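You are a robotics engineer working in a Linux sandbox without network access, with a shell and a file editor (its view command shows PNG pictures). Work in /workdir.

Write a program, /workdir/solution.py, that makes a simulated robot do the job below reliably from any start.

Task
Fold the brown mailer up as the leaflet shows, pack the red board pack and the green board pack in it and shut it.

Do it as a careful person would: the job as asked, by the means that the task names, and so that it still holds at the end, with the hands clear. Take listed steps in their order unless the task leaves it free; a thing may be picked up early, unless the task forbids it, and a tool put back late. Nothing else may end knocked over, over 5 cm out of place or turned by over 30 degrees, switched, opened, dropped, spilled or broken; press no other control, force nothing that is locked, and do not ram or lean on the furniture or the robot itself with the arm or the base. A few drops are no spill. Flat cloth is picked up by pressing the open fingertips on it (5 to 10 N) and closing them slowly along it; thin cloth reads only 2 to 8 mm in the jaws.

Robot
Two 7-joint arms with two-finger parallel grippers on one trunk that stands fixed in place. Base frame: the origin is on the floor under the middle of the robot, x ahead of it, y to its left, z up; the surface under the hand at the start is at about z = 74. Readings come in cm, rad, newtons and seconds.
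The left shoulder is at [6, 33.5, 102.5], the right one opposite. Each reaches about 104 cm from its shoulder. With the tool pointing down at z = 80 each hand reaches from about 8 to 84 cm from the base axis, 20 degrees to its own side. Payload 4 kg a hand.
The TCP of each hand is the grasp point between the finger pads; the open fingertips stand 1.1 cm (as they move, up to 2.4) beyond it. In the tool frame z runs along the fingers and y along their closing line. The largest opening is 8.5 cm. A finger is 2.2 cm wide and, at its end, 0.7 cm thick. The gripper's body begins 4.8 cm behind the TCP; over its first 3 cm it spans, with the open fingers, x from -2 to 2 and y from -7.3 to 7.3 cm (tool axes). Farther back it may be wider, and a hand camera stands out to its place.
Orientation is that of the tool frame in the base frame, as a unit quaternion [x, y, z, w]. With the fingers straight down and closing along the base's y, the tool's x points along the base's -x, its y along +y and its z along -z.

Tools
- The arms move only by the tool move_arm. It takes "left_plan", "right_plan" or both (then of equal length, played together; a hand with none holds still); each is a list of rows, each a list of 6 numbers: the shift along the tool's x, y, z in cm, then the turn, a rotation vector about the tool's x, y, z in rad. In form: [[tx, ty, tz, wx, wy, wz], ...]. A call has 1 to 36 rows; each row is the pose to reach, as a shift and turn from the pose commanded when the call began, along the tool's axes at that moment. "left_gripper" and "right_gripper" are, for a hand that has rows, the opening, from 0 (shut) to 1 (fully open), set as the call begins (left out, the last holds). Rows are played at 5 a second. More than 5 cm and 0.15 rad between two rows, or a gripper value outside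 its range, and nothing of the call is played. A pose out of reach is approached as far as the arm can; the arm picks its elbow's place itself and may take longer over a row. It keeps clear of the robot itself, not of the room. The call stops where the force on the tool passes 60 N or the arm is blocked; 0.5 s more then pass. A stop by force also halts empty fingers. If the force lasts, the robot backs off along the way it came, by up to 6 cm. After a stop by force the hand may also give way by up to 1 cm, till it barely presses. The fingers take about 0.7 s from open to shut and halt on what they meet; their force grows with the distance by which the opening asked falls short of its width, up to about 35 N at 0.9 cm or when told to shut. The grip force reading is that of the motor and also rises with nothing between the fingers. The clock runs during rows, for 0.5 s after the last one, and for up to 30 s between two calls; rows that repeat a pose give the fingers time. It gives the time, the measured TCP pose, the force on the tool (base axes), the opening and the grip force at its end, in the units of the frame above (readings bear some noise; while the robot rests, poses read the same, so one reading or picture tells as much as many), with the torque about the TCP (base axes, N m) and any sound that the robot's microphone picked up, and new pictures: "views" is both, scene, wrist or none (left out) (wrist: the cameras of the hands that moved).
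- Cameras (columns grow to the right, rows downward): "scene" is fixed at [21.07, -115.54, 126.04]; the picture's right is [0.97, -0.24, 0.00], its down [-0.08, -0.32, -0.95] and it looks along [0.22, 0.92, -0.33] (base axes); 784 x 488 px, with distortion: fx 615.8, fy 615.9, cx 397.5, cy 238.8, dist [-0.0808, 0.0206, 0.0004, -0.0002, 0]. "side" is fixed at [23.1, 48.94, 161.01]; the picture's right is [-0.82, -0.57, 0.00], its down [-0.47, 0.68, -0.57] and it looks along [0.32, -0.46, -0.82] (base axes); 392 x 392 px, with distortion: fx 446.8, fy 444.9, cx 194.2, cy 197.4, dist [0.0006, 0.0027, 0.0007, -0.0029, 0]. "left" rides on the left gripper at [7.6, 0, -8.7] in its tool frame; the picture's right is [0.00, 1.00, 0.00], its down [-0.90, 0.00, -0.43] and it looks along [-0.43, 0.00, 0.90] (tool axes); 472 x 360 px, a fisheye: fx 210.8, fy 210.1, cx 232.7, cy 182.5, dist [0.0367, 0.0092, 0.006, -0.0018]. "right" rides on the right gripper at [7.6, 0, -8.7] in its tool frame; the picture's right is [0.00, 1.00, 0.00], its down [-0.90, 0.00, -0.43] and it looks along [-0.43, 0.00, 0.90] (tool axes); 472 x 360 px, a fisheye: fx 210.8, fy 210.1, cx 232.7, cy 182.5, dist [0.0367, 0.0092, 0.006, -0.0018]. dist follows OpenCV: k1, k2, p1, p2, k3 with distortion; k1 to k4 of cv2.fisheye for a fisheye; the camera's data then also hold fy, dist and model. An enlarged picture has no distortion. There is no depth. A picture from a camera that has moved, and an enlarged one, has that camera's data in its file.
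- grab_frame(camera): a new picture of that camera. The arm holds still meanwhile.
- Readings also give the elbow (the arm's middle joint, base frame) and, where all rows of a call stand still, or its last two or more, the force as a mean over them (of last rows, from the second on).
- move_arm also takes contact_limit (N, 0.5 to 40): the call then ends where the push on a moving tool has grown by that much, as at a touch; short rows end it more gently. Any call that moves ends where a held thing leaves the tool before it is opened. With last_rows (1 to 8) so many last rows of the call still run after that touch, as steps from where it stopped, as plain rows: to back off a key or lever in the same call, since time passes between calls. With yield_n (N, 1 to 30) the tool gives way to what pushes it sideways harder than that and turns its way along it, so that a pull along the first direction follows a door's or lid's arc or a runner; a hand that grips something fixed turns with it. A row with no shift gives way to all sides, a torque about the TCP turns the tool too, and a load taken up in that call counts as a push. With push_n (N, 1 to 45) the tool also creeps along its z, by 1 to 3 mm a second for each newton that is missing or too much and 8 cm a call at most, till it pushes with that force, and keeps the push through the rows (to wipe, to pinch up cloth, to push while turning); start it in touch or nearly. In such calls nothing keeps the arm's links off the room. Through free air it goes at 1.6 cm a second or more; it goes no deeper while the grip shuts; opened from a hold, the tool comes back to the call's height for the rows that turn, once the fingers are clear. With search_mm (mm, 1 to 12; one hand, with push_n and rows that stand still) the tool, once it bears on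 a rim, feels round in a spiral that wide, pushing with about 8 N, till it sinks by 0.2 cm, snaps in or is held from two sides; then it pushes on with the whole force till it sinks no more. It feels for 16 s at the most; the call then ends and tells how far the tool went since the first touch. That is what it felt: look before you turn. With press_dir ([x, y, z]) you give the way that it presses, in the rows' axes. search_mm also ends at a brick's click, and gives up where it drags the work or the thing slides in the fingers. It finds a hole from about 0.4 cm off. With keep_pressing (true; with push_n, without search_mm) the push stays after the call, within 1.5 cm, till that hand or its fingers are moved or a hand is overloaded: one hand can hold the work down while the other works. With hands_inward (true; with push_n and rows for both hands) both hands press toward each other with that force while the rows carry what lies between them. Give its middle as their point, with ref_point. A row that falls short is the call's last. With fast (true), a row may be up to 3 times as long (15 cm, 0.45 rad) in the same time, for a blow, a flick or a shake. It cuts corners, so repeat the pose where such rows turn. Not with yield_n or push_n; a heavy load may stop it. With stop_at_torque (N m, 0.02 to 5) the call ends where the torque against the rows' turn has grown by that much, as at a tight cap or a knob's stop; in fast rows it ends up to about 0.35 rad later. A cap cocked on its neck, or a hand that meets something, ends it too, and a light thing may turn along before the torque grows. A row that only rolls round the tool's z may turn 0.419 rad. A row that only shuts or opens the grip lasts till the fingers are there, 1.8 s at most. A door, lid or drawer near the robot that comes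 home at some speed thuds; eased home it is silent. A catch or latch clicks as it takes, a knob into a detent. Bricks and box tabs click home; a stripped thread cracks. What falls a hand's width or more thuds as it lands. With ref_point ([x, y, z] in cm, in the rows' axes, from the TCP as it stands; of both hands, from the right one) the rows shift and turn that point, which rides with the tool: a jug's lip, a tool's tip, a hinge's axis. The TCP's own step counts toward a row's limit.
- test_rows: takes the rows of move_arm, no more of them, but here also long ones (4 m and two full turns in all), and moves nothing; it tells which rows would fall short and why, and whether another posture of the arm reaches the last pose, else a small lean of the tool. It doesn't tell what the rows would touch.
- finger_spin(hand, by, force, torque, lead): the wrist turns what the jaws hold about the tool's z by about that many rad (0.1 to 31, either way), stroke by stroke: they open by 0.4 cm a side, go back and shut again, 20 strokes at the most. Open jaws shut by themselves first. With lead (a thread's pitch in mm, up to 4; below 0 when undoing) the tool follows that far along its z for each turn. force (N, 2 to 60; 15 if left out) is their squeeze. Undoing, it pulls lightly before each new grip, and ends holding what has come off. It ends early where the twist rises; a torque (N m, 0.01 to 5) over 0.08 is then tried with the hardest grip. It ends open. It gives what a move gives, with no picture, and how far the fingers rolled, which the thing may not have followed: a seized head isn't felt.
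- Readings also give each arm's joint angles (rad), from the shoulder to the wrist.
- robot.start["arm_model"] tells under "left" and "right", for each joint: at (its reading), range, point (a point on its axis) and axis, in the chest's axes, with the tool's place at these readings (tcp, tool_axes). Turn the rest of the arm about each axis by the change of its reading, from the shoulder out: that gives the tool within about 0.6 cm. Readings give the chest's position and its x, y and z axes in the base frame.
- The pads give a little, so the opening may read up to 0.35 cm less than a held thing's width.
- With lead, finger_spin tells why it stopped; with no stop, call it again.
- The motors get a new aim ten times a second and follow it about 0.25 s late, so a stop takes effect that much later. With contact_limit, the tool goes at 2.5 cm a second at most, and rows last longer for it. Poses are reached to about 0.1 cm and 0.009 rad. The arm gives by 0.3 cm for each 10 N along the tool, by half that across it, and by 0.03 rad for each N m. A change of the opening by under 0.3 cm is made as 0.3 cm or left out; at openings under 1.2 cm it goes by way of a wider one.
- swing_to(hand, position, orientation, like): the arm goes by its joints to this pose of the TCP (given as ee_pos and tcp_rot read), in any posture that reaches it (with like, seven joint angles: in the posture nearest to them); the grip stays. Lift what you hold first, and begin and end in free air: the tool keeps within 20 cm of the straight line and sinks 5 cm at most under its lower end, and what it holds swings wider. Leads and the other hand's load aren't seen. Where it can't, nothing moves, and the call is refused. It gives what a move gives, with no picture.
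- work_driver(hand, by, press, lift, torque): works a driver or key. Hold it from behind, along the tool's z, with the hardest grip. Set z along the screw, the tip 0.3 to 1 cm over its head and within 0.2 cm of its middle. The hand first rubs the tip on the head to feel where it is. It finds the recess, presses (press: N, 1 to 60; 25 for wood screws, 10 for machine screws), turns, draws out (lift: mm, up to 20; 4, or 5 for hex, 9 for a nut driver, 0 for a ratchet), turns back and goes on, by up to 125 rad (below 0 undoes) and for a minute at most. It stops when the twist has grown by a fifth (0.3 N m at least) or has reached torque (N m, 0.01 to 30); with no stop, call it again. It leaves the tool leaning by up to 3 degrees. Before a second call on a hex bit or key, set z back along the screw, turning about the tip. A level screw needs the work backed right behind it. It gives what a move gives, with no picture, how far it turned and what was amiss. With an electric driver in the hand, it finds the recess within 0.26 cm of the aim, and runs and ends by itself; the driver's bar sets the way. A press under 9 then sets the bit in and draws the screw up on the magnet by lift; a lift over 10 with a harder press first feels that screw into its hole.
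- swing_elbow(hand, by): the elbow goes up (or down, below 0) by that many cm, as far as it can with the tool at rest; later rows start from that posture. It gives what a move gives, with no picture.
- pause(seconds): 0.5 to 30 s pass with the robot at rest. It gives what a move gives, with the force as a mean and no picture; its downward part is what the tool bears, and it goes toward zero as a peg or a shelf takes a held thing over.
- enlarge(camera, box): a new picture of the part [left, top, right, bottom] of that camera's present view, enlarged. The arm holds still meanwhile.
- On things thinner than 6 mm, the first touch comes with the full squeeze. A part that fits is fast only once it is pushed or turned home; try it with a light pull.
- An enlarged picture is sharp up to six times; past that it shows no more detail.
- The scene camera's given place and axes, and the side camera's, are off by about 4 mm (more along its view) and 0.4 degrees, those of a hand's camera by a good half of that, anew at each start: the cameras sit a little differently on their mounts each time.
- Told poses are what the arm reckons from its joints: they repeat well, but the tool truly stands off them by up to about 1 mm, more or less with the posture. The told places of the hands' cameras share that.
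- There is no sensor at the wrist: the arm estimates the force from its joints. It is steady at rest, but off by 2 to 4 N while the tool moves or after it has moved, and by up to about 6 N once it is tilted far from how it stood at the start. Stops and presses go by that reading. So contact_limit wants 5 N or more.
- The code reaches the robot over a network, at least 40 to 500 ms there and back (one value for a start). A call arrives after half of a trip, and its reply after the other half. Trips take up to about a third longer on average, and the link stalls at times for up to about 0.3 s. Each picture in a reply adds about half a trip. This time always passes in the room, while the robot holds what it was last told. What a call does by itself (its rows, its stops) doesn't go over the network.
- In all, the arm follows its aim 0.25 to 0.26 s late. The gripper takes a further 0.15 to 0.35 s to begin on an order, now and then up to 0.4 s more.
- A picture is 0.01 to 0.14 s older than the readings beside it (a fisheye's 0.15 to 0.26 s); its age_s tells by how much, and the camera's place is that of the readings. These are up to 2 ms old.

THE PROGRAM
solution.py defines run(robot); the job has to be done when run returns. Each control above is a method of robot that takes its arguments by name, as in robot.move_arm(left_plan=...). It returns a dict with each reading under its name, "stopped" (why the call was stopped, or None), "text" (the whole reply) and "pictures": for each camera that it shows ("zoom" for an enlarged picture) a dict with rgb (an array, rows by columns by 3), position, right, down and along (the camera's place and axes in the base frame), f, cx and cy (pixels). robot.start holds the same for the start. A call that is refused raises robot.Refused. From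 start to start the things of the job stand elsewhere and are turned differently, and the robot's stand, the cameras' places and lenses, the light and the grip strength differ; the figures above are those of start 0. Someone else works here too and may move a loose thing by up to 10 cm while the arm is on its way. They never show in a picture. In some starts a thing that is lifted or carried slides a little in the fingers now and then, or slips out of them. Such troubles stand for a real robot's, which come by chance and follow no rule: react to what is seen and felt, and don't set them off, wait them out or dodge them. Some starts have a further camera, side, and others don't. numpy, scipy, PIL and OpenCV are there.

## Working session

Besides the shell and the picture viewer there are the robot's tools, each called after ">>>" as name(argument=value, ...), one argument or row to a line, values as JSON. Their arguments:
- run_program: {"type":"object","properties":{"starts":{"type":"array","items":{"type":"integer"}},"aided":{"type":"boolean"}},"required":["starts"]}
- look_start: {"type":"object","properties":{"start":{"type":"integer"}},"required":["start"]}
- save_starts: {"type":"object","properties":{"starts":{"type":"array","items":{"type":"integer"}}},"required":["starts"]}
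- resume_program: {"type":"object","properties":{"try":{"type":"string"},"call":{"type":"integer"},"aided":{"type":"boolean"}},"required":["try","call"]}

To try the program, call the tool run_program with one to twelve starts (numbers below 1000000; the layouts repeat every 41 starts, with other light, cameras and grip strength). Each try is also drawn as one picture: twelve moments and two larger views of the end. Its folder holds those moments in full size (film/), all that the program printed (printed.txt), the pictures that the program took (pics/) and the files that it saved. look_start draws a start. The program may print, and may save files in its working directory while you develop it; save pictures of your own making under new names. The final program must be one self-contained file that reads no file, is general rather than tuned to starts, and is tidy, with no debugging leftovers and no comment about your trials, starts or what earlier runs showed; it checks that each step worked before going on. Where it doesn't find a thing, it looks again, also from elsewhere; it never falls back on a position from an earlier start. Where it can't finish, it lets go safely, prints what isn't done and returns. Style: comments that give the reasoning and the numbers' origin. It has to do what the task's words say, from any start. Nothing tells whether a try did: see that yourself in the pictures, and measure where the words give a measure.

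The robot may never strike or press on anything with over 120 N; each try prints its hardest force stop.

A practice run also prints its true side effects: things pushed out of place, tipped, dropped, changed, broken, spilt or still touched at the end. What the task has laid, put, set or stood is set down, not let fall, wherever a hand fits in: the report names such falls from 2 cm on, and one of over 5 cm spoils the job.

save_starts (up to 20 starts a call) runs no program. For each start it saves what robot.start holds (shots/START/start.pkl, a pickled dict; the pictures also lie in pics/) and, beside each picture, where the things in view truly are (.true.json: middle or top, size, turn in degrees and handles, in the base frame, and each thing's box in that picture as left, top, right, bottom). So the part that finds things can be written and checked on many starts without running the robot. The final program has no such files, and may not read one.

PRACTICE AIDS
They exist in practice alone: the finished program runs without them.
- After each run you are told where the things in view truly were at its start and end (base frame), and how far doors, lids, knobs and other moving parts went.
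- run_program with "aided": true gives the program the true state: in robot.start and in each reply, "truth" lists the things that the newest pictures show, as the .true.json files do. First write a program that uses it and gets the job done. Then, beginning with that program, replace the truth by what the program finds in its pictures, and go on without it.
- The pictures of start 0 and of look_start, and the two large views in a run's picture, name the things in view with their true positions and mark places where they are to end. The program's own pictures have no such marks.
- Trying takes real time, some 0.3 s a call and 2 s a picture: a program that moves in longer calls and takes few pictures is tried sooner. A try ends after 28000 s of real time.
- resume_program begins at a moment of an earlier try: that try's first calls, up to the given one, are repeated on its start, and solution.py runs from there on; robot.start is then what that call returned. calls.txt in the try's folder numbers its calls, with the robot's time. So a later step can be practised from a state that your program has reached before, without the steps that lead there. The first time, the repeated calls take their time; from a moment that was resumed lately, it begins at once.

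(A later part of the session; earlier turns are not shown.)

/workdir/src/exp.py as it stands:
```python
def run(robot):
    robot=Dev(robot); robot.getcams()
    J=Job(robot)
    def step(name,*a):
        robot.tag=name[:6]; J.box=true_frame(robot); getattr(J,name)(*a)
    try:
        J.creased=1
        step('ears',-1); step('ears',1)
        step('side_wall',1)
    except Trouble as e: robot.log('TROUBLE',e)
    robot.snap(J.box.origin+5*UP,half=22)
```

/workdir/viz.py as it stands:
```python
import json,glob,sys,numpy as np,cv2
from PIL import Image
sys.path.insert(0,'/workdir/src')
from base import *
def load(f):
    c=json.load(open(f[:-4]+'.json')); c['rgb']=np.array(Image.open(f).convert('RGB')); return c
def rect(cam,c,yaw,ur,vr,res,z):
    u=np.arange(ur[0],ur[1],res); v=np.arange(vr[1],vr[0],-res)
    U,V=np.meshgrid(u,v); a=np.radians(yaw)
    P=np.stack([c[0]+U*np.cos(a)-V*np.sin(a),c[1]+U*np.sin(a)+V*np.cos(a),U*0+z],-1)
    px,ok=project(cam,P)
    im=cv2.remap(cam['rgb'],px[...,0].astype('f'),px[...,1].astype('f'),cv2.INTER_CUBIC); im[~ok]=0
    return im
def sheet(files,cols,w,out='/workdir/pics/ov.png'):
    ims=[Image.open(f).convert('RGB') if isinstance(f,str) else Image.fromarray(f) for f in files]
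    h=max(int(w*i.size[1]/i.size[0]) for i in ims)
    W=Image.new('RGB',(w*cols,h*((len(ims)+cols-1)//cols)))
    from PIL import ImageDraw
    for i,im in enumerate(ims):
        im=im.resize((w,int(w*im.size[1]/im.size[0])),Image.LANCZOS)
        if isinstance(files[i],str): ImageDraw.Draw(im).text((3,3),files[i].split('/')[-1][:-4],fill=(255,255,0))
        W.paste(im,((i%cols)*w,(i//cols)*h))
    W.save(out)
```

```bash
cd /workdir; ls; ls src; cat mk.sh; cat src/base.py
```

```text
lg
mk.sh
pics
runs
shots
solution.py
src
start0
summ.py
viz.py
z.py
base.py
dev.py
exp.py
job.py
job_onefinger.bak
job_straddle.bak
cd /workdir; cat src/base.py src/job.py src/dev.py src/exp.py > solution.py; python3 -c "import solution"
import re

import numpy as np
import cv2
from scipy.spatial.transform import Rotation as Rot

HANDS = ('left', 'right')
OTHER = {'left': 'right', 'right': 'left'}
SIDE = {'left': 1, 'right': -1}
MID_SPIN = {'left': -50, 'right': 50}
FULL_OPEN = 8.5
UP = np.array([0.0, 0.0, 1.0])


def unit(v):
    v = np.asarray(v, float)
    return v / np.linalg.norm(v)


def turn(axis, deg):
    return Rot.from_rotvec(unit(axis) * np.radians(deg)).as_matrix()


def sin(deg):
    return np.sin(np.radians(deg))


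def cos(deg):
    return np.cos(np.radians(deg))


def wrap(deg, middle=0.0):
    return (deg - middle + 180) % 360 - 180 + middle


def bearing(v):
    return np.degrees(np.arctan2(v[1], v[0]))


def heading(deg):
    return np.array([cos(deg), sin(deg)])


def attitude(lean, spin):
    """Tool axes. From fingers-down with the camera toward the bearing `spin`, the hand's
    body is leant along the level vector `lean`, whose length is the angle in degrees."""
    tilt = Rot.from_rotvec(np.radians([-lean[1], lean[0], 0])).as_matrix()
    return tilt @ turn(UP, spin) @ np.diag([1.0, -1.0, -1.0])


def lean_and_spin(axes, hand):
    """The inverse of attitude, with the spin counted within the range of that hand's last joint."""
    back = -axes[:, 2]
    lean = heading(bearing(back)) * np.degrees(np.arccos(np.clip(back[2], -1, 1)))
    camera = Rot.from_rotvec(np.radians([lean[1], -lean[0], 0])).apply(axes[:, 0])
    return np.append(lean, wrap(bearing(camera), MID_SPIN[hand]))


def tip_length(opening):
    """How far the fingertips stand beyond the TCP: they swing on 5.75 cm links, 1.1 cm open, 2.4 cm shut."""
    return np.sqrt(5.75**2 - (opening / 2 - 0.55)**2) - 3.3


def project(cam, pts):
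    """Pixels (n, 2) of base-frame points, and which of them lie in the picture."""
    d = np.asarray(pts, float) - np.asarray(cam['position'])
    x, y, z = d @ np.asarray(cam['right']), d @ np.asarray(cam['down']), d @ np.asarray(cam['along'])
    k = cam.get('dist')
    if cam.get('model') == 'fisheye' and k is not None:
        r = np.hypot(x, y) + 1e-9
        t = np.arctan2(r, z)
        s = t * (1 + k[0] * t**2 + k[1] * t**4 + k[2] * t**6 + k[3] * t**8) / r
        a, b, ok = x * s, y * s, t < 1.05
    else:
        ok = z > 1
        a, b = x / np.maximum(z, 1), y / np.maximum(z, 1)
        r2 = a * a + b * b
        if k is not None and len(k) == 5:
            ok = ok & (r2 < 1.0)
            g = 1 + k[0] * r2 + k[1] * r2**2 + k[4] * r2**3
            a, b = (a * g + 2 * k[2] * a * b + k[3] * (r2 + 2 * a * a),
                    b * g + k[2] * (r2 + 2 * b * b) + 2 * k[3] * a * b)
    px = np.stack([cam['cx'] + cam['f'] * a, cam['cy'] + cam.get('fy', cam['f']) * b], -1)
    h, w = cam['rgb'].shape[:2]
    return px, ok & (px[..., 0] > 0) & (px[..., 0] < w - 1) & (px[..., 1] > 0) & (px[..., 1] < h - 1)


class Frame:
    def __init__(self, origin, yaw):
        self.origin, self.yaw, self.axes = np.array(origin, float), yaw, turn(UP, yaw)

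    def at(self, local):
        return self.origin + np.asarray(local, float) @ self.axes.T

    def local(self, point):
        return (np.asarray(point, float) - self.origin) @ self.axes

    def sub(self, origin, yaw):
        return Frame(self.at(origin), self.yaw + yaw)

    def pose(self, place, lean, spin, point=(0, 0, 2.4)):
        """The tool pose that puts `point` (tool axes; the shut fingertips if left out) at `place`."""
        axes = self.axes @ attitude(lean, spin)
        return self.at(place) - axes @ np.asarray(point, float), axes


class Arms:
    def __init__(self, robot):
        self.robot = robot
        self.last = robot.start
        self.pose = {}
        self.grip = {}
        self.sync()

    def measured(self, hand):
        return (np.array(self.last[hand + '_ee_pos'], float),
                Rot.from_quat(self.last[hand + '_tcp_rot']).as_matrix())

    def force(self, hand):
        return np.array(self.last[hand + '_wrist_force'], float)

    def opening(self, hand):
        return self.last[hand + '_opening']

    def sync(self, hands=HANDS):
        for hand in hands:
            self.pose[hand] = self.measured(hand)

    def rows(self, paths, step, swing):
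        rows = {h: [] for h in paths}
        now = {h: self.pose[h] for h in paths}
        for i in range(max(len(p) for p in paths.values())):
            goal = {h: p[min(i, len(p) - 1)] for h, p in paths.items()}
            ends = {h: (lean_and_spin(now[h][1], h), lean_and_spin(goal[h][1], h)) for h in paths}

            def between(h, t):
                a = ends[h][0] + t * (ends[h][1] - ends[h][0])
                return now[h][0] + t * (goal[h][0] - now[h][0]), attitude(a[:2], a[2])

            n = 1
            for h in paths:
                rate = max(Rot.from_matrix(between(h, t)[1].T @ between(h, t + 0.05)[1]).magnitude() / 0.05
                           for t in (0, 0.5, 0.95))
                n = max(n, int(np.ceil(max(np.linalg.norm(goal[h][0] - now[h][0]) / step, rate / swing))))
            for h in paths:
                rows[h] += [between(h, k / n) for k in range(1, n + 1)]
            now = goal
        return rows

    def move(self, paths, step=4.5, swing=0.14, grip=None, hold=0, carrying=False, **options):
        """Takes the hands through their lists of poses, in step. Returns why it ended early, or None."""
        rows = {h: r + r[-1:] * hold for h, r in self.rows(paths, step, swing).items()}
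        total, i = len(next(iter(rows.values()))), 0
        while i < total:
            n = min(36, total - i)
            plans = {}
            for h in rows:
                p0, r0 = self.pose[h]
                plans[h] = [list(r0.T @ (p - p0)) + list(Rot.from_matrix(r0.T @ r).as_rotvec())
                            for p, r in rows[h][i:i + n]]
                n = min([n] + [k for k, row in enumerate(plans[h]) if np.linalg.norm(row[3:]) > 2.0])
            args = {h + '_plan': [[float(x) for x in row] for row in plans[h][:n]] for h in plans}
            if grip:
                self.grip.update(grip)
                args.update({h + '_gripper': float(np.clip(g / FULL_OPEN, 0, 1)) for h, g in grip.items()})
            self.last = self.robot.move_arm(**args, **options)
            why = self.last['stopped'] or ('short' if 'as far as the arm can' in self.last['text'] else None)
            if why and 'left the tool' in why and not carrying:
                for h in HANDS:
                    rows.setdefault(h, [self.pose[h]] * total)
                self.sync()
                i = min(i + int(re.search(r'row (\d+)', why).group(1)) - 1, total - 1)
                grip = dict(self.grip)
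                continue
            if why:
                self.sync(HANDS if self.last['stopped'] else rows)
                return why
            grip = None
            i += n
            for h in rows:
                self.pose[h] = rows[h][i - 1]
        return None
```

```bash
cd /workdir; cat src/job.py; cat src/dev.py; cat src/exp.py; cat lg; cat z.py
```

```text
CARD = 0.16
HAND_BALLS = np.array([[0, 0, 0.5, 1.5], [0, 3, -5, 3], [0, -3, -5, 3], [0, 0, -10, 4.8], [0, 0, -16, 4.8],
                       [0, 0, -23, 5], [0, 0, -31, 6], [7.6, 0, -8.7, 2.6], [6, 0, -17, 4.5], [-4.8, 0, -10, 2.8]])


class Trouble(Exception):
    pass


def arm_shape(hand, pose):
    """Balls (x, y, z, radius) round the hand and forearm, and the distance from shoulder to wrist."""
    p, axes = pose
    shoulder = np.array([6, 33.5 * SIDE[hand], 102.5])
    wrist = p - 31 * axes[:, 2]
    span = np.linalg.norm(wrist - shoulder)
    along = (wrist - shoulder) / span
    a = min((42.1**2 - 31.4**2 + span**2) / (2 * span), 42.1)
    elbow = shoulder + a * along + np.sqrt(42.1**2 - a * a) * unit(UP - along * along[2])
    forearm = [np.append(wrist + t * (elbow - wrist), 5.5) for t in (0.25, 0.5, 0.75, 1)]
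    return np.vstack([np.column_stack([p + HAND_BALLS[:, :3] @ axes.T, HAND_BALLS[:, 3]]), forearm]), span


def clearance(a, b):
    return (np.linalg.norm(a[:, None, :3] - b[None, :, :3], axis=2) - a[:, None, 3] - b[None, :, 3]).min()


def raised(pose, by):
    return pose[0] + by * UP, pose[1]


def backed(pose, by):
    return pose[0] - by * pose[1][:, 2], pose[1]


class Job:
    def __init__(self, robot):
        self.robot = robot
        self.arms = Arms(robot)
        self.table = 74.0
        self.box = None

    def go(self, hand, *poses, grip=None, **options):
        self.go_both({hand: poses}, grip=None if grip is None else {hand: grip}, **options)

    def go_both(self, paths, **options):
        why = self.arms.move(paths, **options)
        if why:
            raise Trouble(why)

    def travel(self, goals, over, grip=None):
        """Free-air moves: up to the height `over`, across, and down to the goals."""
        paths = {}
        for hand, goal in goals.items():
            now = self.arms.pose[hand]
            paths[hand] = [raised(p, max(0, self.table + over + 2.4 - p[0][2])) for p in (now, goal)] + [goal]
        self.go_both(paths, grip=grip, hold=1)
        self.arms.sync(goals)

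    def rest(self, hand, out=26):
        return Frame([0, 0, self.table], 0).pose([50, out * SIDE[hand], 20], [0, 0], 30 * SIDE[hand])

    def hold_pose(self, frame, place, lean, spin):
        """Shut fingers with their lowest corner on the card at `place`."""
        axes = attitude(lean, spin)
        low = [-1.1 * np.sign(axes[2, 0]), -0.35 * np.sign(axes[2, 1]), 2.4]
        return frame.pose([place[0], place[1], CARD], lean, spin, low)

    def press(self, hand, pose, force=20):
        self.go(hand, raised(pose, 0.3), raised(pose, -0.3), step=0.7)
        for _ in range(3):
            missing = force - self.arms.force(hand)[2]
            if abs(missing) < 4:
                return
            self.go(hand, raised(self.arms.pose[hand], -missing / 18), step=0.5)
        raise Trouble('no hold on the card')

    def flick(self, hand, crease, width, spin, aside=0, stay=False):
        """crease: frame on the crease with x toward the free edge."""
        corner = [-1.1 * cos(spin), 0, 2.4]

        def tip(x, z):
            return crease.pose([x, 0, z], [-1, aside], spin, corner)

        def push():
            return (self.arms.force(hand) - idle) @ crease.axes[:, 0]

        for attempt in range(4):
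            self.go(hand, tip(width + 0.8, 0.6))
            idle = self.arms.force(hand)
            self.go(hand, tip(width + 0.8, -0.25), step=0.5)
            p, axes = self.arms.measured(hand)
            floor = max(crease.local(p + axes @ corner)[2], -0.15)
            r = width - 0.5
            self.go(hand, tip(width + 0.3, floor - 0.12), tip(r, floor - 0.12), step=0.5)
            for _ in range(3):
                if push() > 8:
                    break
                r -= min(0.3, (10.5 - push()) / 22)
                self.go(hand, tip(r, floor - 0.12))
            arc = [tip(r * cos(a), floor - 0.08 + (r - a / 300) * sin(a)) for a in (3, 7, 12, 18, 25, 32, 40, 48, 56)]
            self.go(hand, *arc[:5])
            held = push() > 3.5
            self.go(hand, *arc[5:])
            if held and stay:
                return
            self.go(hand, tip(width - 0.8, 3.6), tip(width + 0.8, 2.5))
            if held:
                return
        raise Trouble('a flap does not come off the table')

    def grip_flap(self, hand, crease, spin):
        gap = 4.0
        lower = [0, gap / 2 * sin(spin), tip_length(gap)]

        def scoop(x, z, lean):
            return crease.pose([x, 0, z], [lean, 0], spin, lower)

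        self.go(hand, scoop(7.4, 4, 30), grip=gap)
        self.go(hand, scoop(6, 1.5, 34), scoop(5.2, 0.25, 34), step=1.5)
        self.go(hand, scoop(3.9, 0.25, 34), scoop(3, 0.3, 30), step=0.8)
        self.go(hand, scoop(2.6, 0.3, 24), grip=1.2, hold=2)

    def turn_blank(self, goal):
        box = self.box
        side = -1 if cos(box.yaw) > 0 else 1
        swing = wrap(goal.yaw - box.yaw)
        crease = box.sub([14.01 * side, 0, 0], 90 - 90 * side)
        best = None
        for hand in HANDS:
            holder = OTHER[hand]
            for spin in (0, 180):
                work = crease.pose([4, 0, 0], [0, 0], spin, [-1.1 * cos(spin), 0, 2.4])
                for grip_spin in (90, -90):
                    grip = crease.pose([0.8, 0, 2.5], [15, 0], grip_spin)
                    first = wrap(crease.yaw + grip_spin - MID_SPIN[hand])
                    twist = max(abs(first), abs(first + swing), abs(wrap(crease.yaw + spin - MID_SPIN[hand])))
                    shapes = [arm_shape(hand, p) for p in (work, grip)]
                    if twist > 150 or max(s[1] for s in shapes) > 72:
                        continue
                    balls = np.vstack([s[0] for s in shapes])
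                    for toward in range(90, 271, 15):
                        for lean in (25, 35):
                            for off in (-70, -35, 0, 35, 70):
                                if abs(wrap(crease.yaw + toward + off - MID_SPIN[holder])) > 140:
                                    continue
                                hold = self.hold_pose(crease, [-4.3, 0], lean * heading(toward), toward + off)
                                shape, span = arm_shape(holder, hold)
                                score = min(clearance(balls, shape), 72 - span, 5) - 0.01 * twist - 0.02 * lean
                                if best is None or score > best[0]:
                                    best = score, hand, spin, grip_spin, hold, (toward, lean, off, span, clearance(balls, shape))
        _, hand, spin, grip_spin, hold, info = best
        self.robot.log(best[:4], info)
        holder = OTHER[hand]
        self.travel({holder: raised(hold, 1.5), hand: crease.pose([6.5, 0, 2], [0, 0], spin)}, 8,
                    grip={hand: 0, holder: 0})
        self.press(holder, hold)
        self.flick(hand, crease, 4.54, spin)
        self.grip_flap(hand, crease, grip_spin)
        pinch = crease.pose([0.47, 0, 2.4], [15, 0], grip_spin)
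        self.go(hand, pinch, step=0.8)
        self.go(hand, pinch, grip=0, hold=3)
        self.go(holder, raised(hold, 2), raised(hold, 10), self.rest(holder, 46))
        pivot = np.array([0, 5.5, 0])
        local = box.local(pinch[0]), box.axes.T @ pinch[1]
        path = []
        for yaw in box.yaw + np.linspace(0, swing, int(abs(swing) / 7) + 2):
            frame = Frame(goal.at(pivot), yaw).sub(-pivot, 0)
            path.append((frame.at(local[0]), frame.axes @ local[1]))
        self.go(hand, *path, step=2.5)
        self.go(hand, path[-1], grip=3.5, hold=2)
        self.go(hand, backed(path[-1], 5))
        self.creased = side

    def front_wall(self):
        box = self.box
        hand = 'left' if box.origin[1] > 0 else 'right'
        holder, s = OTHER[hand], SIDE[hand]
        crease = box.sub([2.6 * s, -5.6, 0], -90)
        hold = self.hold_pose(box, [2 * s, 4.5], [-18 * s, 22], 90 + 90 * s)
        self.travel({holder: raised(hold, 1.5), hand: crease.pose([6.6, 0, 2], [0, 0], 0)}, 8,
                    grip={hand: 0, holder: 0})
        self.press(holder, hold)
        self.flick(hand, crease, 4.63, 0)

        def tip(x, z):
            return crease.pose([x, 0, z], [0, 0], 0, [-1.1, 0, 2.4])

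        self.go(hand, tip(5.3, 0.2), tip(4.35, 0.2), *[tip(4.4 * cos(a), 4.4 * sin(a) - 0.8) for a in (20, 30, 40, 50)],
                tip(1.5, 2.9), *[tip(3.5 * cos(a) + 0.08, 3.5 * sin(a) + 0.1) for a in (90, 105, 120, 133, 145, 156)], step=1)
        self.robot.pause(seconds=6)
        self.go(hand, tip(-2.6, 2.4), tip(-1.2, 3.4), tip(1.5, 3.8), tip(2, 7), step=1.5)

    def back_wall(self):
        box = self.box
        s = -self.creased
        holder = 'left' if s > 0 else 'right'
        hand = OTHER[holder]
        crease = box.sub([4.3 * s, 5.65, 0], 90)
        hold = self.hold_pose(box, [13 * s, -1.5], [35 * s, 0], 90 - 90 * s)
        spin = 90 * SIDE[hand]
        back = [0, -0.7 * sin(spin), 2.3]

        def tip(x, z, lean):
            return crease.pose([x, 0, z], [lean, 0], spin, back)

        def under(a, lean, deep=2):
            r = 20.05 - a / 75
            return tip(r * cos(a) - deep * sin(lean), r * sin(a) - deep * cos(lean), lean)

        self.travel({holder: raised(hold, 1.5), hand: tip(20.6, 2, 30)}, 8, grip={hand: 0, holder: 0})
        self.press(holder, hold)
        self.go(hand, tip(20.4, -1.3, 30), under(0, 30, 1.5), step=1.5)
        self.go(hand, under(5, 33, 1.5), under(10, 37, 1.5), under(20, 43, 1.7), under(30, 48), step=2)
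        self.go(hand, under(40, 50), under(50, 52), under(60, 55), under(66, 57), step=2)
        self.go(hand, tip(4.6, 9, 57), tip(1.2, 3.5, 57), step=2)
        self.go(hand, *[tip(3.3 * cos(a) + 0.08, 3.3 * sin(a) + 0.1, lean)
                        for a, lean in ((90, 50), (105, 42), (120, 35), (133, 28), (145, 22), (158, 18))])
        self.robot.pause(seconds=6)
        self.robot.snap(crease.origin + 5 * UP, half=22)
        self.go(hand, tip(-2.3, 2.4, 28), tip(-1.2, 3.3, 40), tip(1, 3.3, 55), tip(5, 4, 55), step=1.5)
        self.go_both({hand: [tip(14, 8, 45)], holder: [raised(hold, 1), backed(raised(hold, 1), 8)]})

    def hold_base(self, s):
        """The hand of the other side presses the base down, so that side s can be worked on."""
        holder = 'right' if s > 0 else 'left'
        return holder, self.hold_pose(self.box, [-3.2 * s, -0.8], [-22 * s, -10], -90)

    def ears(self, s):
        box = self.box
        holder, hold = self.hold_base(s)
        hand = OTHER[holder]

        def tip(end, a, r, h, out):
            n = r * sin(a)
            return box.pose([s * (8.6 + r * cos(a)), end * (5.7 - n), h + n / 12], [s * out, -24 if end > 0 else -3], -90)

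        for end in (1, -1):
            first = tip(end, -52 if end > 0 else -45, 4.8, 2.6, 38)
            if end == 1:
                self.travel({holder: raised(hold, 1.5), hand: backed(first, 9)}, 7.5, grip={hand: 0, holder: 0})
                self.press(holder, hold)
            else:
                self.travel({hand: backed(first, 5)}, 7)
            self.go(hand, first, step=2.5)
            for p in (tip(end, -20, 3.6, 2.2, 38), tip(end, 10, 3.3, 2, 38), tip(end, 25, 3.3, 1.85, 37), tip(end, 40, 3.3, 1.7, 36), tip(end, 52, 3.3, 1.55, 34), tip(end, 65, 3.3, 1.4, 32)):
                self.go(hand, p, step=1.5)
            last = tip(end, 65, 3.3, 2.0, 25)
            self.go(hand, tip(end, 90, 3.3, 1.2, 25), tip(end, 110, 3.3, 1.2, 18), tip(end, 127, 3.3, 1.2, 14),
                    *[tip(end, 142 - 2 * end, 3.3, 1.2, 12)] * 20, tip(end, 110, 3.3, 1.3, 18), last, raised(last, 4), step=1.5)
        self.travel({h: self.rest(h) for h in HANDS}, 8)

    def right_walls(self, hand, s):
        box = self.box

        def behind(u, v):
            return box.pose([s * u, v, 2.8], [45 * s, 10], -90, [1.1, 0, 2.4])

        def before(v, z):
            return box.pose([6.5 * s, v, z], [10 * s, -8], -90, [-1.1, 0, 2.4])

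        self.travel({hand: backed(behind(12, 8), 6)}, 7)
        self.go(hand, behind(11, 7.5), behind(7.8, 7), behind(7.8, 5.68), step=1.2, hold=1)
        self.go(hand, behind(7.8, 7), behind(11, 7.5), backed(behind(12, 8), 6))
        self.go(hand, box.pose([17 * s, -3, 7], [30 * s, -8], -90), before(-7.5, 7), before(-7, 3))
        self.go(hand, before(-5.64, 3), step=0.7, hold=1)
        self.go(hand, before(-7, 3), before(-7.5, 7))

    def side_wall(self, s):
        box = self.box
        holder, hold = self.hold_base(s)
        hand = OTHER[holder]
        crease = box.sub([8.84 * s, -0.8, 0], 90 - 90 * s)
        spin, aside = -90 * s, -6 * s

        def outer(x, z, lean, gap):
            """The inner edge of the outer finger's tip at (x, z)."""
            return crease.pose([x, 0, z], [lean, aside], spin, [0, gap / 2 * sin(spin), tip_length(gap)])

        def chain(a, d, reach=5.12, deep=0.9):
            x, z = reach * heading(a) + deep * heading(d)
            return crease.pose([x, 0, z + CARD / 2], [90 - d, aside], spin)

        self.travel({holder: raised(hold, 1.5)}, 8, grip={holder: 0})
        self.press(holder, hold, 24)
        if s > 0:
            self.right_walls(hand, s)
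        self.travel({hand: crease.pose([12.5, 0, 4], [0, aside], 0)}, 7, grip={hand: 0})
        if s != self.creased:
            self.flick(hand, crease.sub([5.17, 0, 0], 0), 4.54, 0, aside)
        self.grip_flap(hand, crease.sub([5.17, 0, 0], 0), spin)
        self.go(hand, chain(2, 75), chain(2, 95), step=0.7)
        self.go(hand, chain(2, 95), grip=0, hold=3)
        for a, d, reach in ((4, 100, 4.9), (6, 103, 4.7), (8, 106, 4.5), (9, 109, 4.3), (9, 112, 4.1)):
            self.go(hand, chain(a, d, reach), hold=1)
        self.robot.pause(seconds=5)
        self.robot.expect(s, t=(80, 180))
        self.go(hand, chain(12, 100, 4.85))
        self.go(hand, chain(12, 100, 4.85), grip=0.7, hold=2)
        self.go(hand, *[chain(a, 100 + a * 0.08, 4.9) for a in (20, 35, 50)], step=1)
        self.go(hand, *[chain(a, 100 + a * 0.08, 4.95) for a in (65, 80, 94)], hold=6)
        self.go(hand, chain(75, 106, 4.95), chain(55, 104, 4.9))
        self.go(hand, backed(chain(55, 104), 4.6), outer(7, 9, 30, 1.2), outer(8, 4, 55, 1.2), step=2)
        self.go(hand, outer(7.5, 1.8, 55, 4.3), grip=4.3, hold=2)
        self.go(hand, outer(4, 1.9, 55, 4.3), step=1)
        self.go(hand, outer(2, 2.5, 55, 4.3), step=1)
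        self.go(hand, outer(0.4, 3.6, 50, 4.3), step=0.7)
        self.robot.expect(s, o=(70, 110))
        self.go(hand, outer(0.3, 3.6, 30, 4.3), step=0.7, swing=0.07)
        self.go(hand, outer(0.3, 3.6, 15, 4.3), step=0.7, swing=0.07)
        self.go(hand, outer(0.3, 2.6, 10, 4.3), step=0.4, swing=0.07)
        for z, lean, gap in ((2.6, 8, 2.8), (1.8, 4, 2.0), (1.3, 0, 1.3), (0.9, 0, 0.75)):
            self.go(hand, outer(0.15, z, lean, gap), step=0.4)
            self.go(hand, self.arms.pose[hand], grip=gap, hold=1)
        self.go(hand, outer(0.1, 0.9, 0, 0.65), grip=0, hold=3)
        self.robot.enlarge(camera=hand, box=[176,120,296,260])
        self.go(hand, self.arms.pose[hand], grip=2.5, hold=2)
        self.go(hand, raised(self.arms.pose[hand], 6))
        self.travel({h: self.rest(h) for h in HANDS}, 9)

import json as _json
SHORT={'front wall':'F','back wall':'B','lid':'L','tuck flap':'T','left back ear':'lbe','left front ear':'lfe','right back ear':'rbe','right front ear':'rfe',
 'left outer wall':'lo','left wall top':'lt','left inner wall':'li','right outer wall':'ro','right wall top':'rt','right inner wall':'ri','left lid wing':'lw','right lid wing':'rw'}
class Dev:
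    """Wraps the robot and logs each call."""
    def __init__(s,robot):
        s._r=robot; s.start=robot.start; s.Refused=robot.Refused; s.n=0; s.f=open('log.txt','w'); s.tag=''; s.truth={}
        s.last=robot.start; s.note(robot.start,'start')
    def log(s,*a):
        print(*a,file=s.f); s.f.flush()
    def note(s,r,name):
        T={t['name']:t for t in r.get('truth',[])}; s.truth.update(T)
        line=f"{s.n} {name[:4]} {s.tag} "
        if 'left_ee_pos' in r:
            s.last=r
            for h in HANDS: line+=f"{h[0].upper()}{np.round(r[h+'_ee_pos'],1).tolist()} f{np.round(r[h+'_wrist_force']).astype(int).tolist()} o{r[h+'_opening']} "
            if 'brown mailer' in T: m=T['brown mailer']; line+=f"| {m['centre']} y{m['yaw']:.0f} t{m['tilt']} "
            line+=' '.join(f"{v}{T['brown mailer '+k]['now']:.0f}" for k,v in SHORT.items() if 'brown mailer '+k in T)
            ex=[l for l in r['text'].split('\n') if not l.startswith(('time_s','left_','right_','chest','left joints allow','right joints allow'))]
            s.log(line.replace(', ',','),*ex)
        with open('truth.jsonl','a') as f: f.write(_json.dumps({'n':s.n,'tag':s.tag,'truth':r.get('truth',[]),'r':{k:v for k,v in r.items() if k.startswith(('left_','right_','time'))}})+'\n')
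    def __getattr__(s,name):
        fn=getattr(s._r,name)
        def call(**kw):
            r=fn(**kw); s.n+=1; s.note(r,name); return r
        return call
    def snap(s,P,cam='scene',half=16):
        c=s.cams[cam]; px,_=project(c,np.array([P],float)); x,y=px[0]
        w=c['f']*half/np.linalg.norm(np.array(P)-c['position']); H,W=c['rgb'].shape[:2]; h=w*H/W
        x=np.clip(x,w,W-w); y=np.clip(y,h,H-h)
        return s.enlarge(camera=cam,box=[int(x-w),int(y-h),int(x+w),int(y+h)])
    def expect(s,side=0,**kw):
        L={v:k for k,v in SHORT.items()}
        for k,(a,b) in kw.items():
            k={0:'',1:'r',-1:'l'}[side]+k; t=s.truth.get('brown mailer '+L[k])
            if t and not a<=t['now']<=b: raise Trouble(f"expected {k} in {a,b}: {t['now']}")
    def getcams(s):
        s.cams={}
        for c in ('scene','side'):
            if c in s.start.get('pictures',{}): s.cams[c]=s.start['pictures'][c]
            else:
                try: s.cams[c]=s.grab_frame(camera=c)['pictures'][c]
                except s.Refused: pass

def true_frame(robot):
    T={t['name'][13:]:t for t in robot.last['truth'] if t['name'].startswith('brown mailer')}
    a=[];b=[]
    if '' in T: a.append((0,0)); b.append(T['']['centre'][:2])
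    if 'inside' in T: a.append((0,0.4)); b.append(T['inside']['top'][:2])
    for k,p in (('front wall',(0,-5.6)),('back wall',(0,5.62)),('left outer wall',(-8.84,0)),('right outer wall',(8.84,0))):
        if k in T: a.append(p); b.append(T[k]['pivot'][:2])
    for k,p in (('left wall top',(-13.53,0)),('right wall top',(13.53,0)),('left inner wall',(-14.01,0)),('right inner wall',(14.01,0)),('lid',(0,10.3))):
        if k in T and abs(T[k]['pivot'][2]-74.1)<0.15: a.append(p); b.append(T[k]['pivot'][:2])
    a=np.array(a,float);b=np.array(b,float); ca=a.mean(0);cb=b.mean(0)
    za=(a-ca)@[1,1j]; zb=(b-cb)@[1,1j]; w=(zb*za.conj()).sum()
    if '' in T: w+=30*np.exp(1j*np.radians(T['']['yaw']))
    w/=abs(w); c=cb@[1,1j]-w*(ca@[1,1j])
    return Frame([c.real,c.imag,74],np.degrees(np.angle(w)))
def run(robot):
    robot=Dev(robot); robot.getcams()
    J=Job(robot)
    def step(name,*a):
        robot.tag=name[:6]; J.box=true_frame(robot); getattr(J,name)(*a)
    try:
        J.creased=1
        step('ears',-1); step('ears',1)
        step('side_wall',1)
    except Trouble as e: robot.log('TROUBLE',e)
    robot.snap(J.box.origin+5*UP,half=22)
#!/usr/bin/env python3
# lg [run|-] [x] [from] : log with only the changed crease angles
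import sys,glob,re,os
os.chdir('/workdir'); a=sys.argv[1:]
d=sorted(glob.glob('runs/*'))[-1] if not a or a[0]=='-' else glob.glob(f'runs/{int(a[0]):03d}_*')[0]
pos='x' in a[1:]; tags=[x for x in a[1:] if x!='x']; st={}
for l in open(d+'/log.txt'):
    l=l.rstrip(); m=re.match(r'(\d+) (\w+) (\S*) L(\S+) f(\S+) o(\S+) R(\S+) f(\S+) o(\S+) ?(.*)',l)
    if not m:
        if not tags or 'TROUBLE' in l or any(t in st.get('tag','') for t in tags): print(l)
        continue
    n,name,tag,lp,lf,lo,rp,rf,ro,rest=m.groups(); out=[n]
    if name!='move': out.append(name)
    if tag!=st.get('tag'): out.append(tag.upper()); st['tag']=tag
    for h,p,f,o in (('L',lp,lf,lo),('R',rp,rf,ro)):
        t=''; F=eval(f)
        if pos and p!=st.get(h+'p'): t+=p; st[h+'p']=p
        if max(abs(x-y) for x,y in zip(F,st.get(h+'f',[0,0,0])))>2: t+='f'+f; st[h+'f']=F
        if abs(float(o)-st.get(h+'o',-1))>0.06: t+='o'+o; st[h+'o']=float(o)
        if t: out.append(h+':'+t)
    m=re.match(r'\| (\S+ y\S+ t\S+) ?(.*)',rest)
    if m:
        if m[1]!=st.get('box'): out.append(m[1].replace(',74.1]',']').replace(' t0','')); st['box']=m[1]
        rest=m[2]
    ws=rest.split()
    while ws and (m:=re.fullmatch(r'([A-Za-z]+)(-?\d+)',ws[0])):
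        ws.pop(0)
        if abs(int(m[2])-st.get(m[1],0))>1: out.append(m[0]); st[m[1]]=int(m[2])
    t=re.sub(r'; the commanded pose.*','',' '.join(ws)).replace('the force on the tool changed by as much as was asked','CONTACT')
    if not tags or any(x in tag for x in tags): print(*out,t)
from viz import *
import sys
# usage: z.py [run|-] [cols] [width] [first] [last]
a=sys.argv[1:]
d=sorted(glob.glob('runs/*'))[-1] if not a or a[0]=='-' else glob.glob(f'runs/{int(a[0]):03d}_*')[0]
f=sorted(glob.glob(d+'/pics/*zoom.png'))
cols=int(a[1]) if len(a)>1 else 3; w=int(a[2]) if len(a)>2 else 500
if len(a)>3: f=f[int(a[3]):int(a[4]) if len(a)>4 else None]
print(d,len(f)); sheet(f,cols,w)
```

View /workdir/start0/pics/000_scene.png

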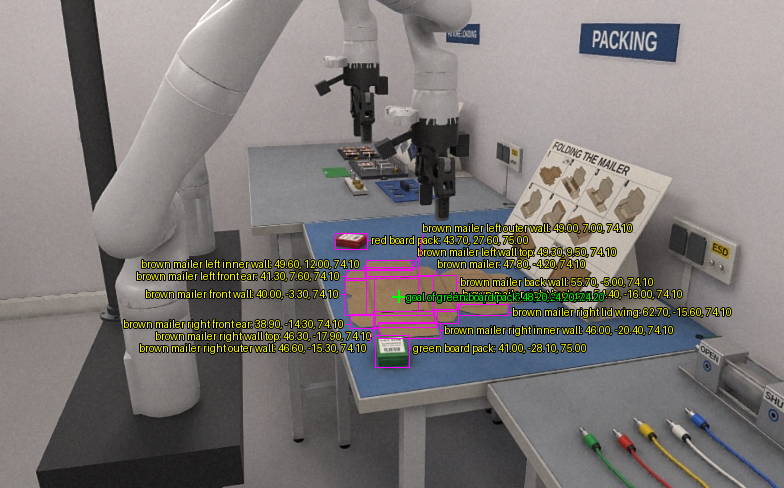

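```bash
cd /workdir; ls pics | head -50; ls runs; cat viz.py; python3 - <<'E'
import json
t=json.load(open('shots/0/pics/000_scene.true.json')) if __import__('os').path.exists('shots/0/pics/000_scene.true.json') else None
import glob; print(glob.glob('shots/0/*')+glob.glob('shots/0/pics/*'))
E
```

```text
ov.png
r.png
002_start1
003_start0
004_start0
005_start0
006_start0
007_start0
008_start0
009_start0
010_start0
011_start0
012_start0
013_start0
014_start0
015_start0
016_start0
017_start0
018_start0
019_start0
020_start0
021_start0
022_start0
023_start0
024_start0
025_start0
026_start0
027_start0
028_start0
029_start0
import json,glob,sys,numpy as np,cv2
from PIL import Image
sys.path.insert(0,'/workdir/src')
from base import *
def load(f):
    c=json.load(open(f[:-4]+'.json')); c['rgb']=np.array(Image.open(f).convert('RGB')); return c
def rect(cam,c,yaw,ur,vr,res,z):
    u=np.arange(ur[0],ur[1],res); v=np.arange(vr[1],vr[0],-res)
    U,V=np.meshgrid(u,v); a=np.radians(yaw)
    P=np.stack([c[0]+U*np.cos(a)-V*np.sin(a),c[1]+U*np.sin(a)+V*np.cos(a),U*0+z],-1)
    px,ok=project(cam,P)
    im=cv2.remap(cam['rgb'],px[...,0].astype('f'),px[...,1].astype('f'),cv2.INTER_CUBIC); im[~ok]=0
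    return im
def sheet(files,cols,w,out='/workdir/pics/ov.png'):
    ims=[Image.open(f).convert('RGB') if isinstance(f,str) else Image.fromarray(f) for f in files]
    h=max(int(w*i.size[1]/i.size[0]) for i in ims)
    W=Image.new('RGB',(w*cols,h*((len(ims)+cols-1)//cols)))
    from PIL import ImageDraw
    for i,im in enumerate(ims):
        im=im.resize((w,int(w*im.size[1]/im.size[0])),Image.LANCZOS)
        if isinstance(files[i],str): ImageDraw.Draw(im).text((3,3),files[i].split('/')[-1][:-4],fill=(255,255,0))
        W.paste(im,((i%cols)*w,(i//cols)*h))
    W.save(out)
['shots/0/start.pkl', 'shots/0/pics', 'shots/0/pics/000_scene.png', 'shots/0/pics/000_left.json', 'shots/0/pics/000_left.png', 'shots/0/pics/000_side.true.json', 'shots/0/pics/000_scene.json', 'shots/0/pics/000_scene.true.json', 'shots/0/pics/000_right.true.json', 'shots/0/pics/000_right.png', 'shots/0/pics/000_left.true.json', 'shots/0/pics/000_side.json', 'shots/0/pics/000_right.json', 'shots/0/pics/000_side.png']
```

```bash
cd /workdir; python3 - <<'E'
import json
t=json.load(open('shots/0/pics/000_side.true.json'))
for x in (t if isinstance(t,list) else t.get('things',t)):
    print(json.dumps(x)[:420])
E
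tail -n 30 runs/025_start0/printed.txt; ls runs/025_start0 runs/025_start0/pics | head -60
```

```text
{"name": "brown mailer", "centre": [47.8, -4.2, 74.1], "size": [17.6, 11.2, 0.2], "yaw": -96.0, "tilt": 0, "foot_top_z": [74.0, 74.2], "box": [194, 170, 279, 242]}
{"name": "red board pack", "centre": [43.7, 27.6, 75.0], "size": [5.0, 6.8, 2.1], "yaw": 54.0, "tilt": 0, "foot_top_z": [74.0, 76.1], "box": [153, 301, 188, 343]}
{"name": "brown mailer inside", "top": [48.2, -4.2, 74.2], "size": [13.7, 8.6], "yaw": -96.0}
{"name": "green board pack", "centre": [41.0, -28.1, 75.0], "size": [5.0, 6.8, 2.1], "yaw": -8.0, "tilt": 0, "foot_top_z": [74.0, 76.1], "box": [294, 135, 326, 159]}
{"name": "brown mailer right inner wall", "centre": [46.0, -20.4, 74.1], "handles": [[45.9, -21.9, 74.1]], "moves": "turns", "axis": [-0.99, 0.11, 0.0], "pivot": [46.3, -18.1, 74.1], "now": 0.0, "shut_open": [90.0, 0.0], "box": [262, 148, 292, 177]}
{"name": "brown mailer right wall top", "centre": [46.3, -17.9, 74.1], "moves": "turns", "axis": [-0.99, 0.11, 0.0], "pivot": [46.3, -17.6, 74.1], "now": 0.0, "shut_open": [90.0, 0.0]}
{"name": "brown mailer right outer wall", "centre": [46.6, -15.3, 74.1], "moves": "turns", "axis": [-0.99, 0.11, 0.0], "pivot": [46.9, -13.0, 74.1], "now": -0.0, "shut_open": [90.0, 0.0], "box": [241, 159, 284, 193]}
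{"name": "brown mailer right back ear", "centre": [54.4, -16.0, 74.1], "handles": [[53.8, -17.9, 74.1]], "moves": "turns", "axis": [-0.99, 0.11, 0.0], "pivot": [54.8, -13.6, 74.1], "now": 0.0, "shut_open": [90.0, 0.0], "box": [238, 159, 247, 170]}
{"name": "brown mailer right front ear", "centre": [38.9, -14.3, 74.1], "handles": [[39.1, -16.3, 74.1]], "moves": "turns", "axis": [-0.99, 0.11, 0.0], "pivot": [38.9, -11.8, 74.1], "now": -0.0, "shut_open": [90.0, 0.0]}
{"name": "brown mailer right lid wing", "centre": [62.7, -15.6, 74.1], "handles": [[63.8, -17.1, 74.1]], "moves": "turns", "axis": [-0.99, 0.11, 0.0], "pivot": [62.6, -13.8, 74.1], "now": 0.0, "shut_open": [90.0, 0.0]}
{"name": "brown mailer back wall", "centre": [55.7, -5.0, 74.1], "moves": "turns", "axis": [-0.11, -0.99, 0.0], "pivot": [53.4, -4.8, 74.1], "now": -0.0, "shut_open": [90.0, 0.0], "box": [179, 165, 240, 214]}
{"name": "brown mailer left inner wall", "centre": [49.6, 12.0, 74.1], "handles": [[49.8, 13.6, 74.1]], "moves": "turns", "axis": [0.99, -0.11, 0.0], "pivot": [49.4, 9.7, 74.1], "now": 0.0, "shut_open": [90.0, 0.0], "box": [167, 230, 216, 272]}
{"name": "brown mailer left front ear", "centre": [41.3, 7.6, 74.1], "handles": [[41.9, 9.5, 74.1]], "moves": "turns", "axis": [0.99, -0.11, 0.0], "pivot": [40.8, 5.2, 74.1], "now": -0.0, "shut_open": [90.0, 0.0], "box": [220, 242, 249, 266]}
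{"name": "brown mailer left wall top", "centre": [49.3, 9.5, 74.1], "moves": "turns", "axis": [0.99, -0.11, 0.0], "pivot": [49.3, 9.3, 74.1], "now": 0.0, "shut_open": [90.0, 0.0], "box": [180, 228, 218, 258]}
{"name": "brown mailer left outer wall", "centre": [49.0, 7.0, 74.1], "moves": "turns", "axis": [0.99, -0.11, 0.0], "pivot": [48.8, 4.6, 74.1], "now": -0.0, "shut_open": [90.0, 0.0], "box": [180, 215, 233, 258]}
{"name": "brown mailer front wall", "centre": [40.0, -3.3, 74.1], "moves": "turns", "axis": [0.11, 0.99, 0.0], "pivot": [42.3, -3.6, 74.1], "now": 0.0, "shut_open": [90.0, 0.0], "box": [233, 194, 284, 255]}
runs/025_start0:
calls.txt
film
film.png
log.txt
pics
printed.txt
solution.py
truth.jsonl

runs/025_start0/pics:
033_scene.json
033_scene.png
034_side.json
034_side.png
067_zoom.json
067_zoom.png
122_zoom.json
122_zoom.png
124_zoom.json
124_zoom.png
133_zoom.json
133_zoom.png
140_zoom.json
140_zoom.png
```

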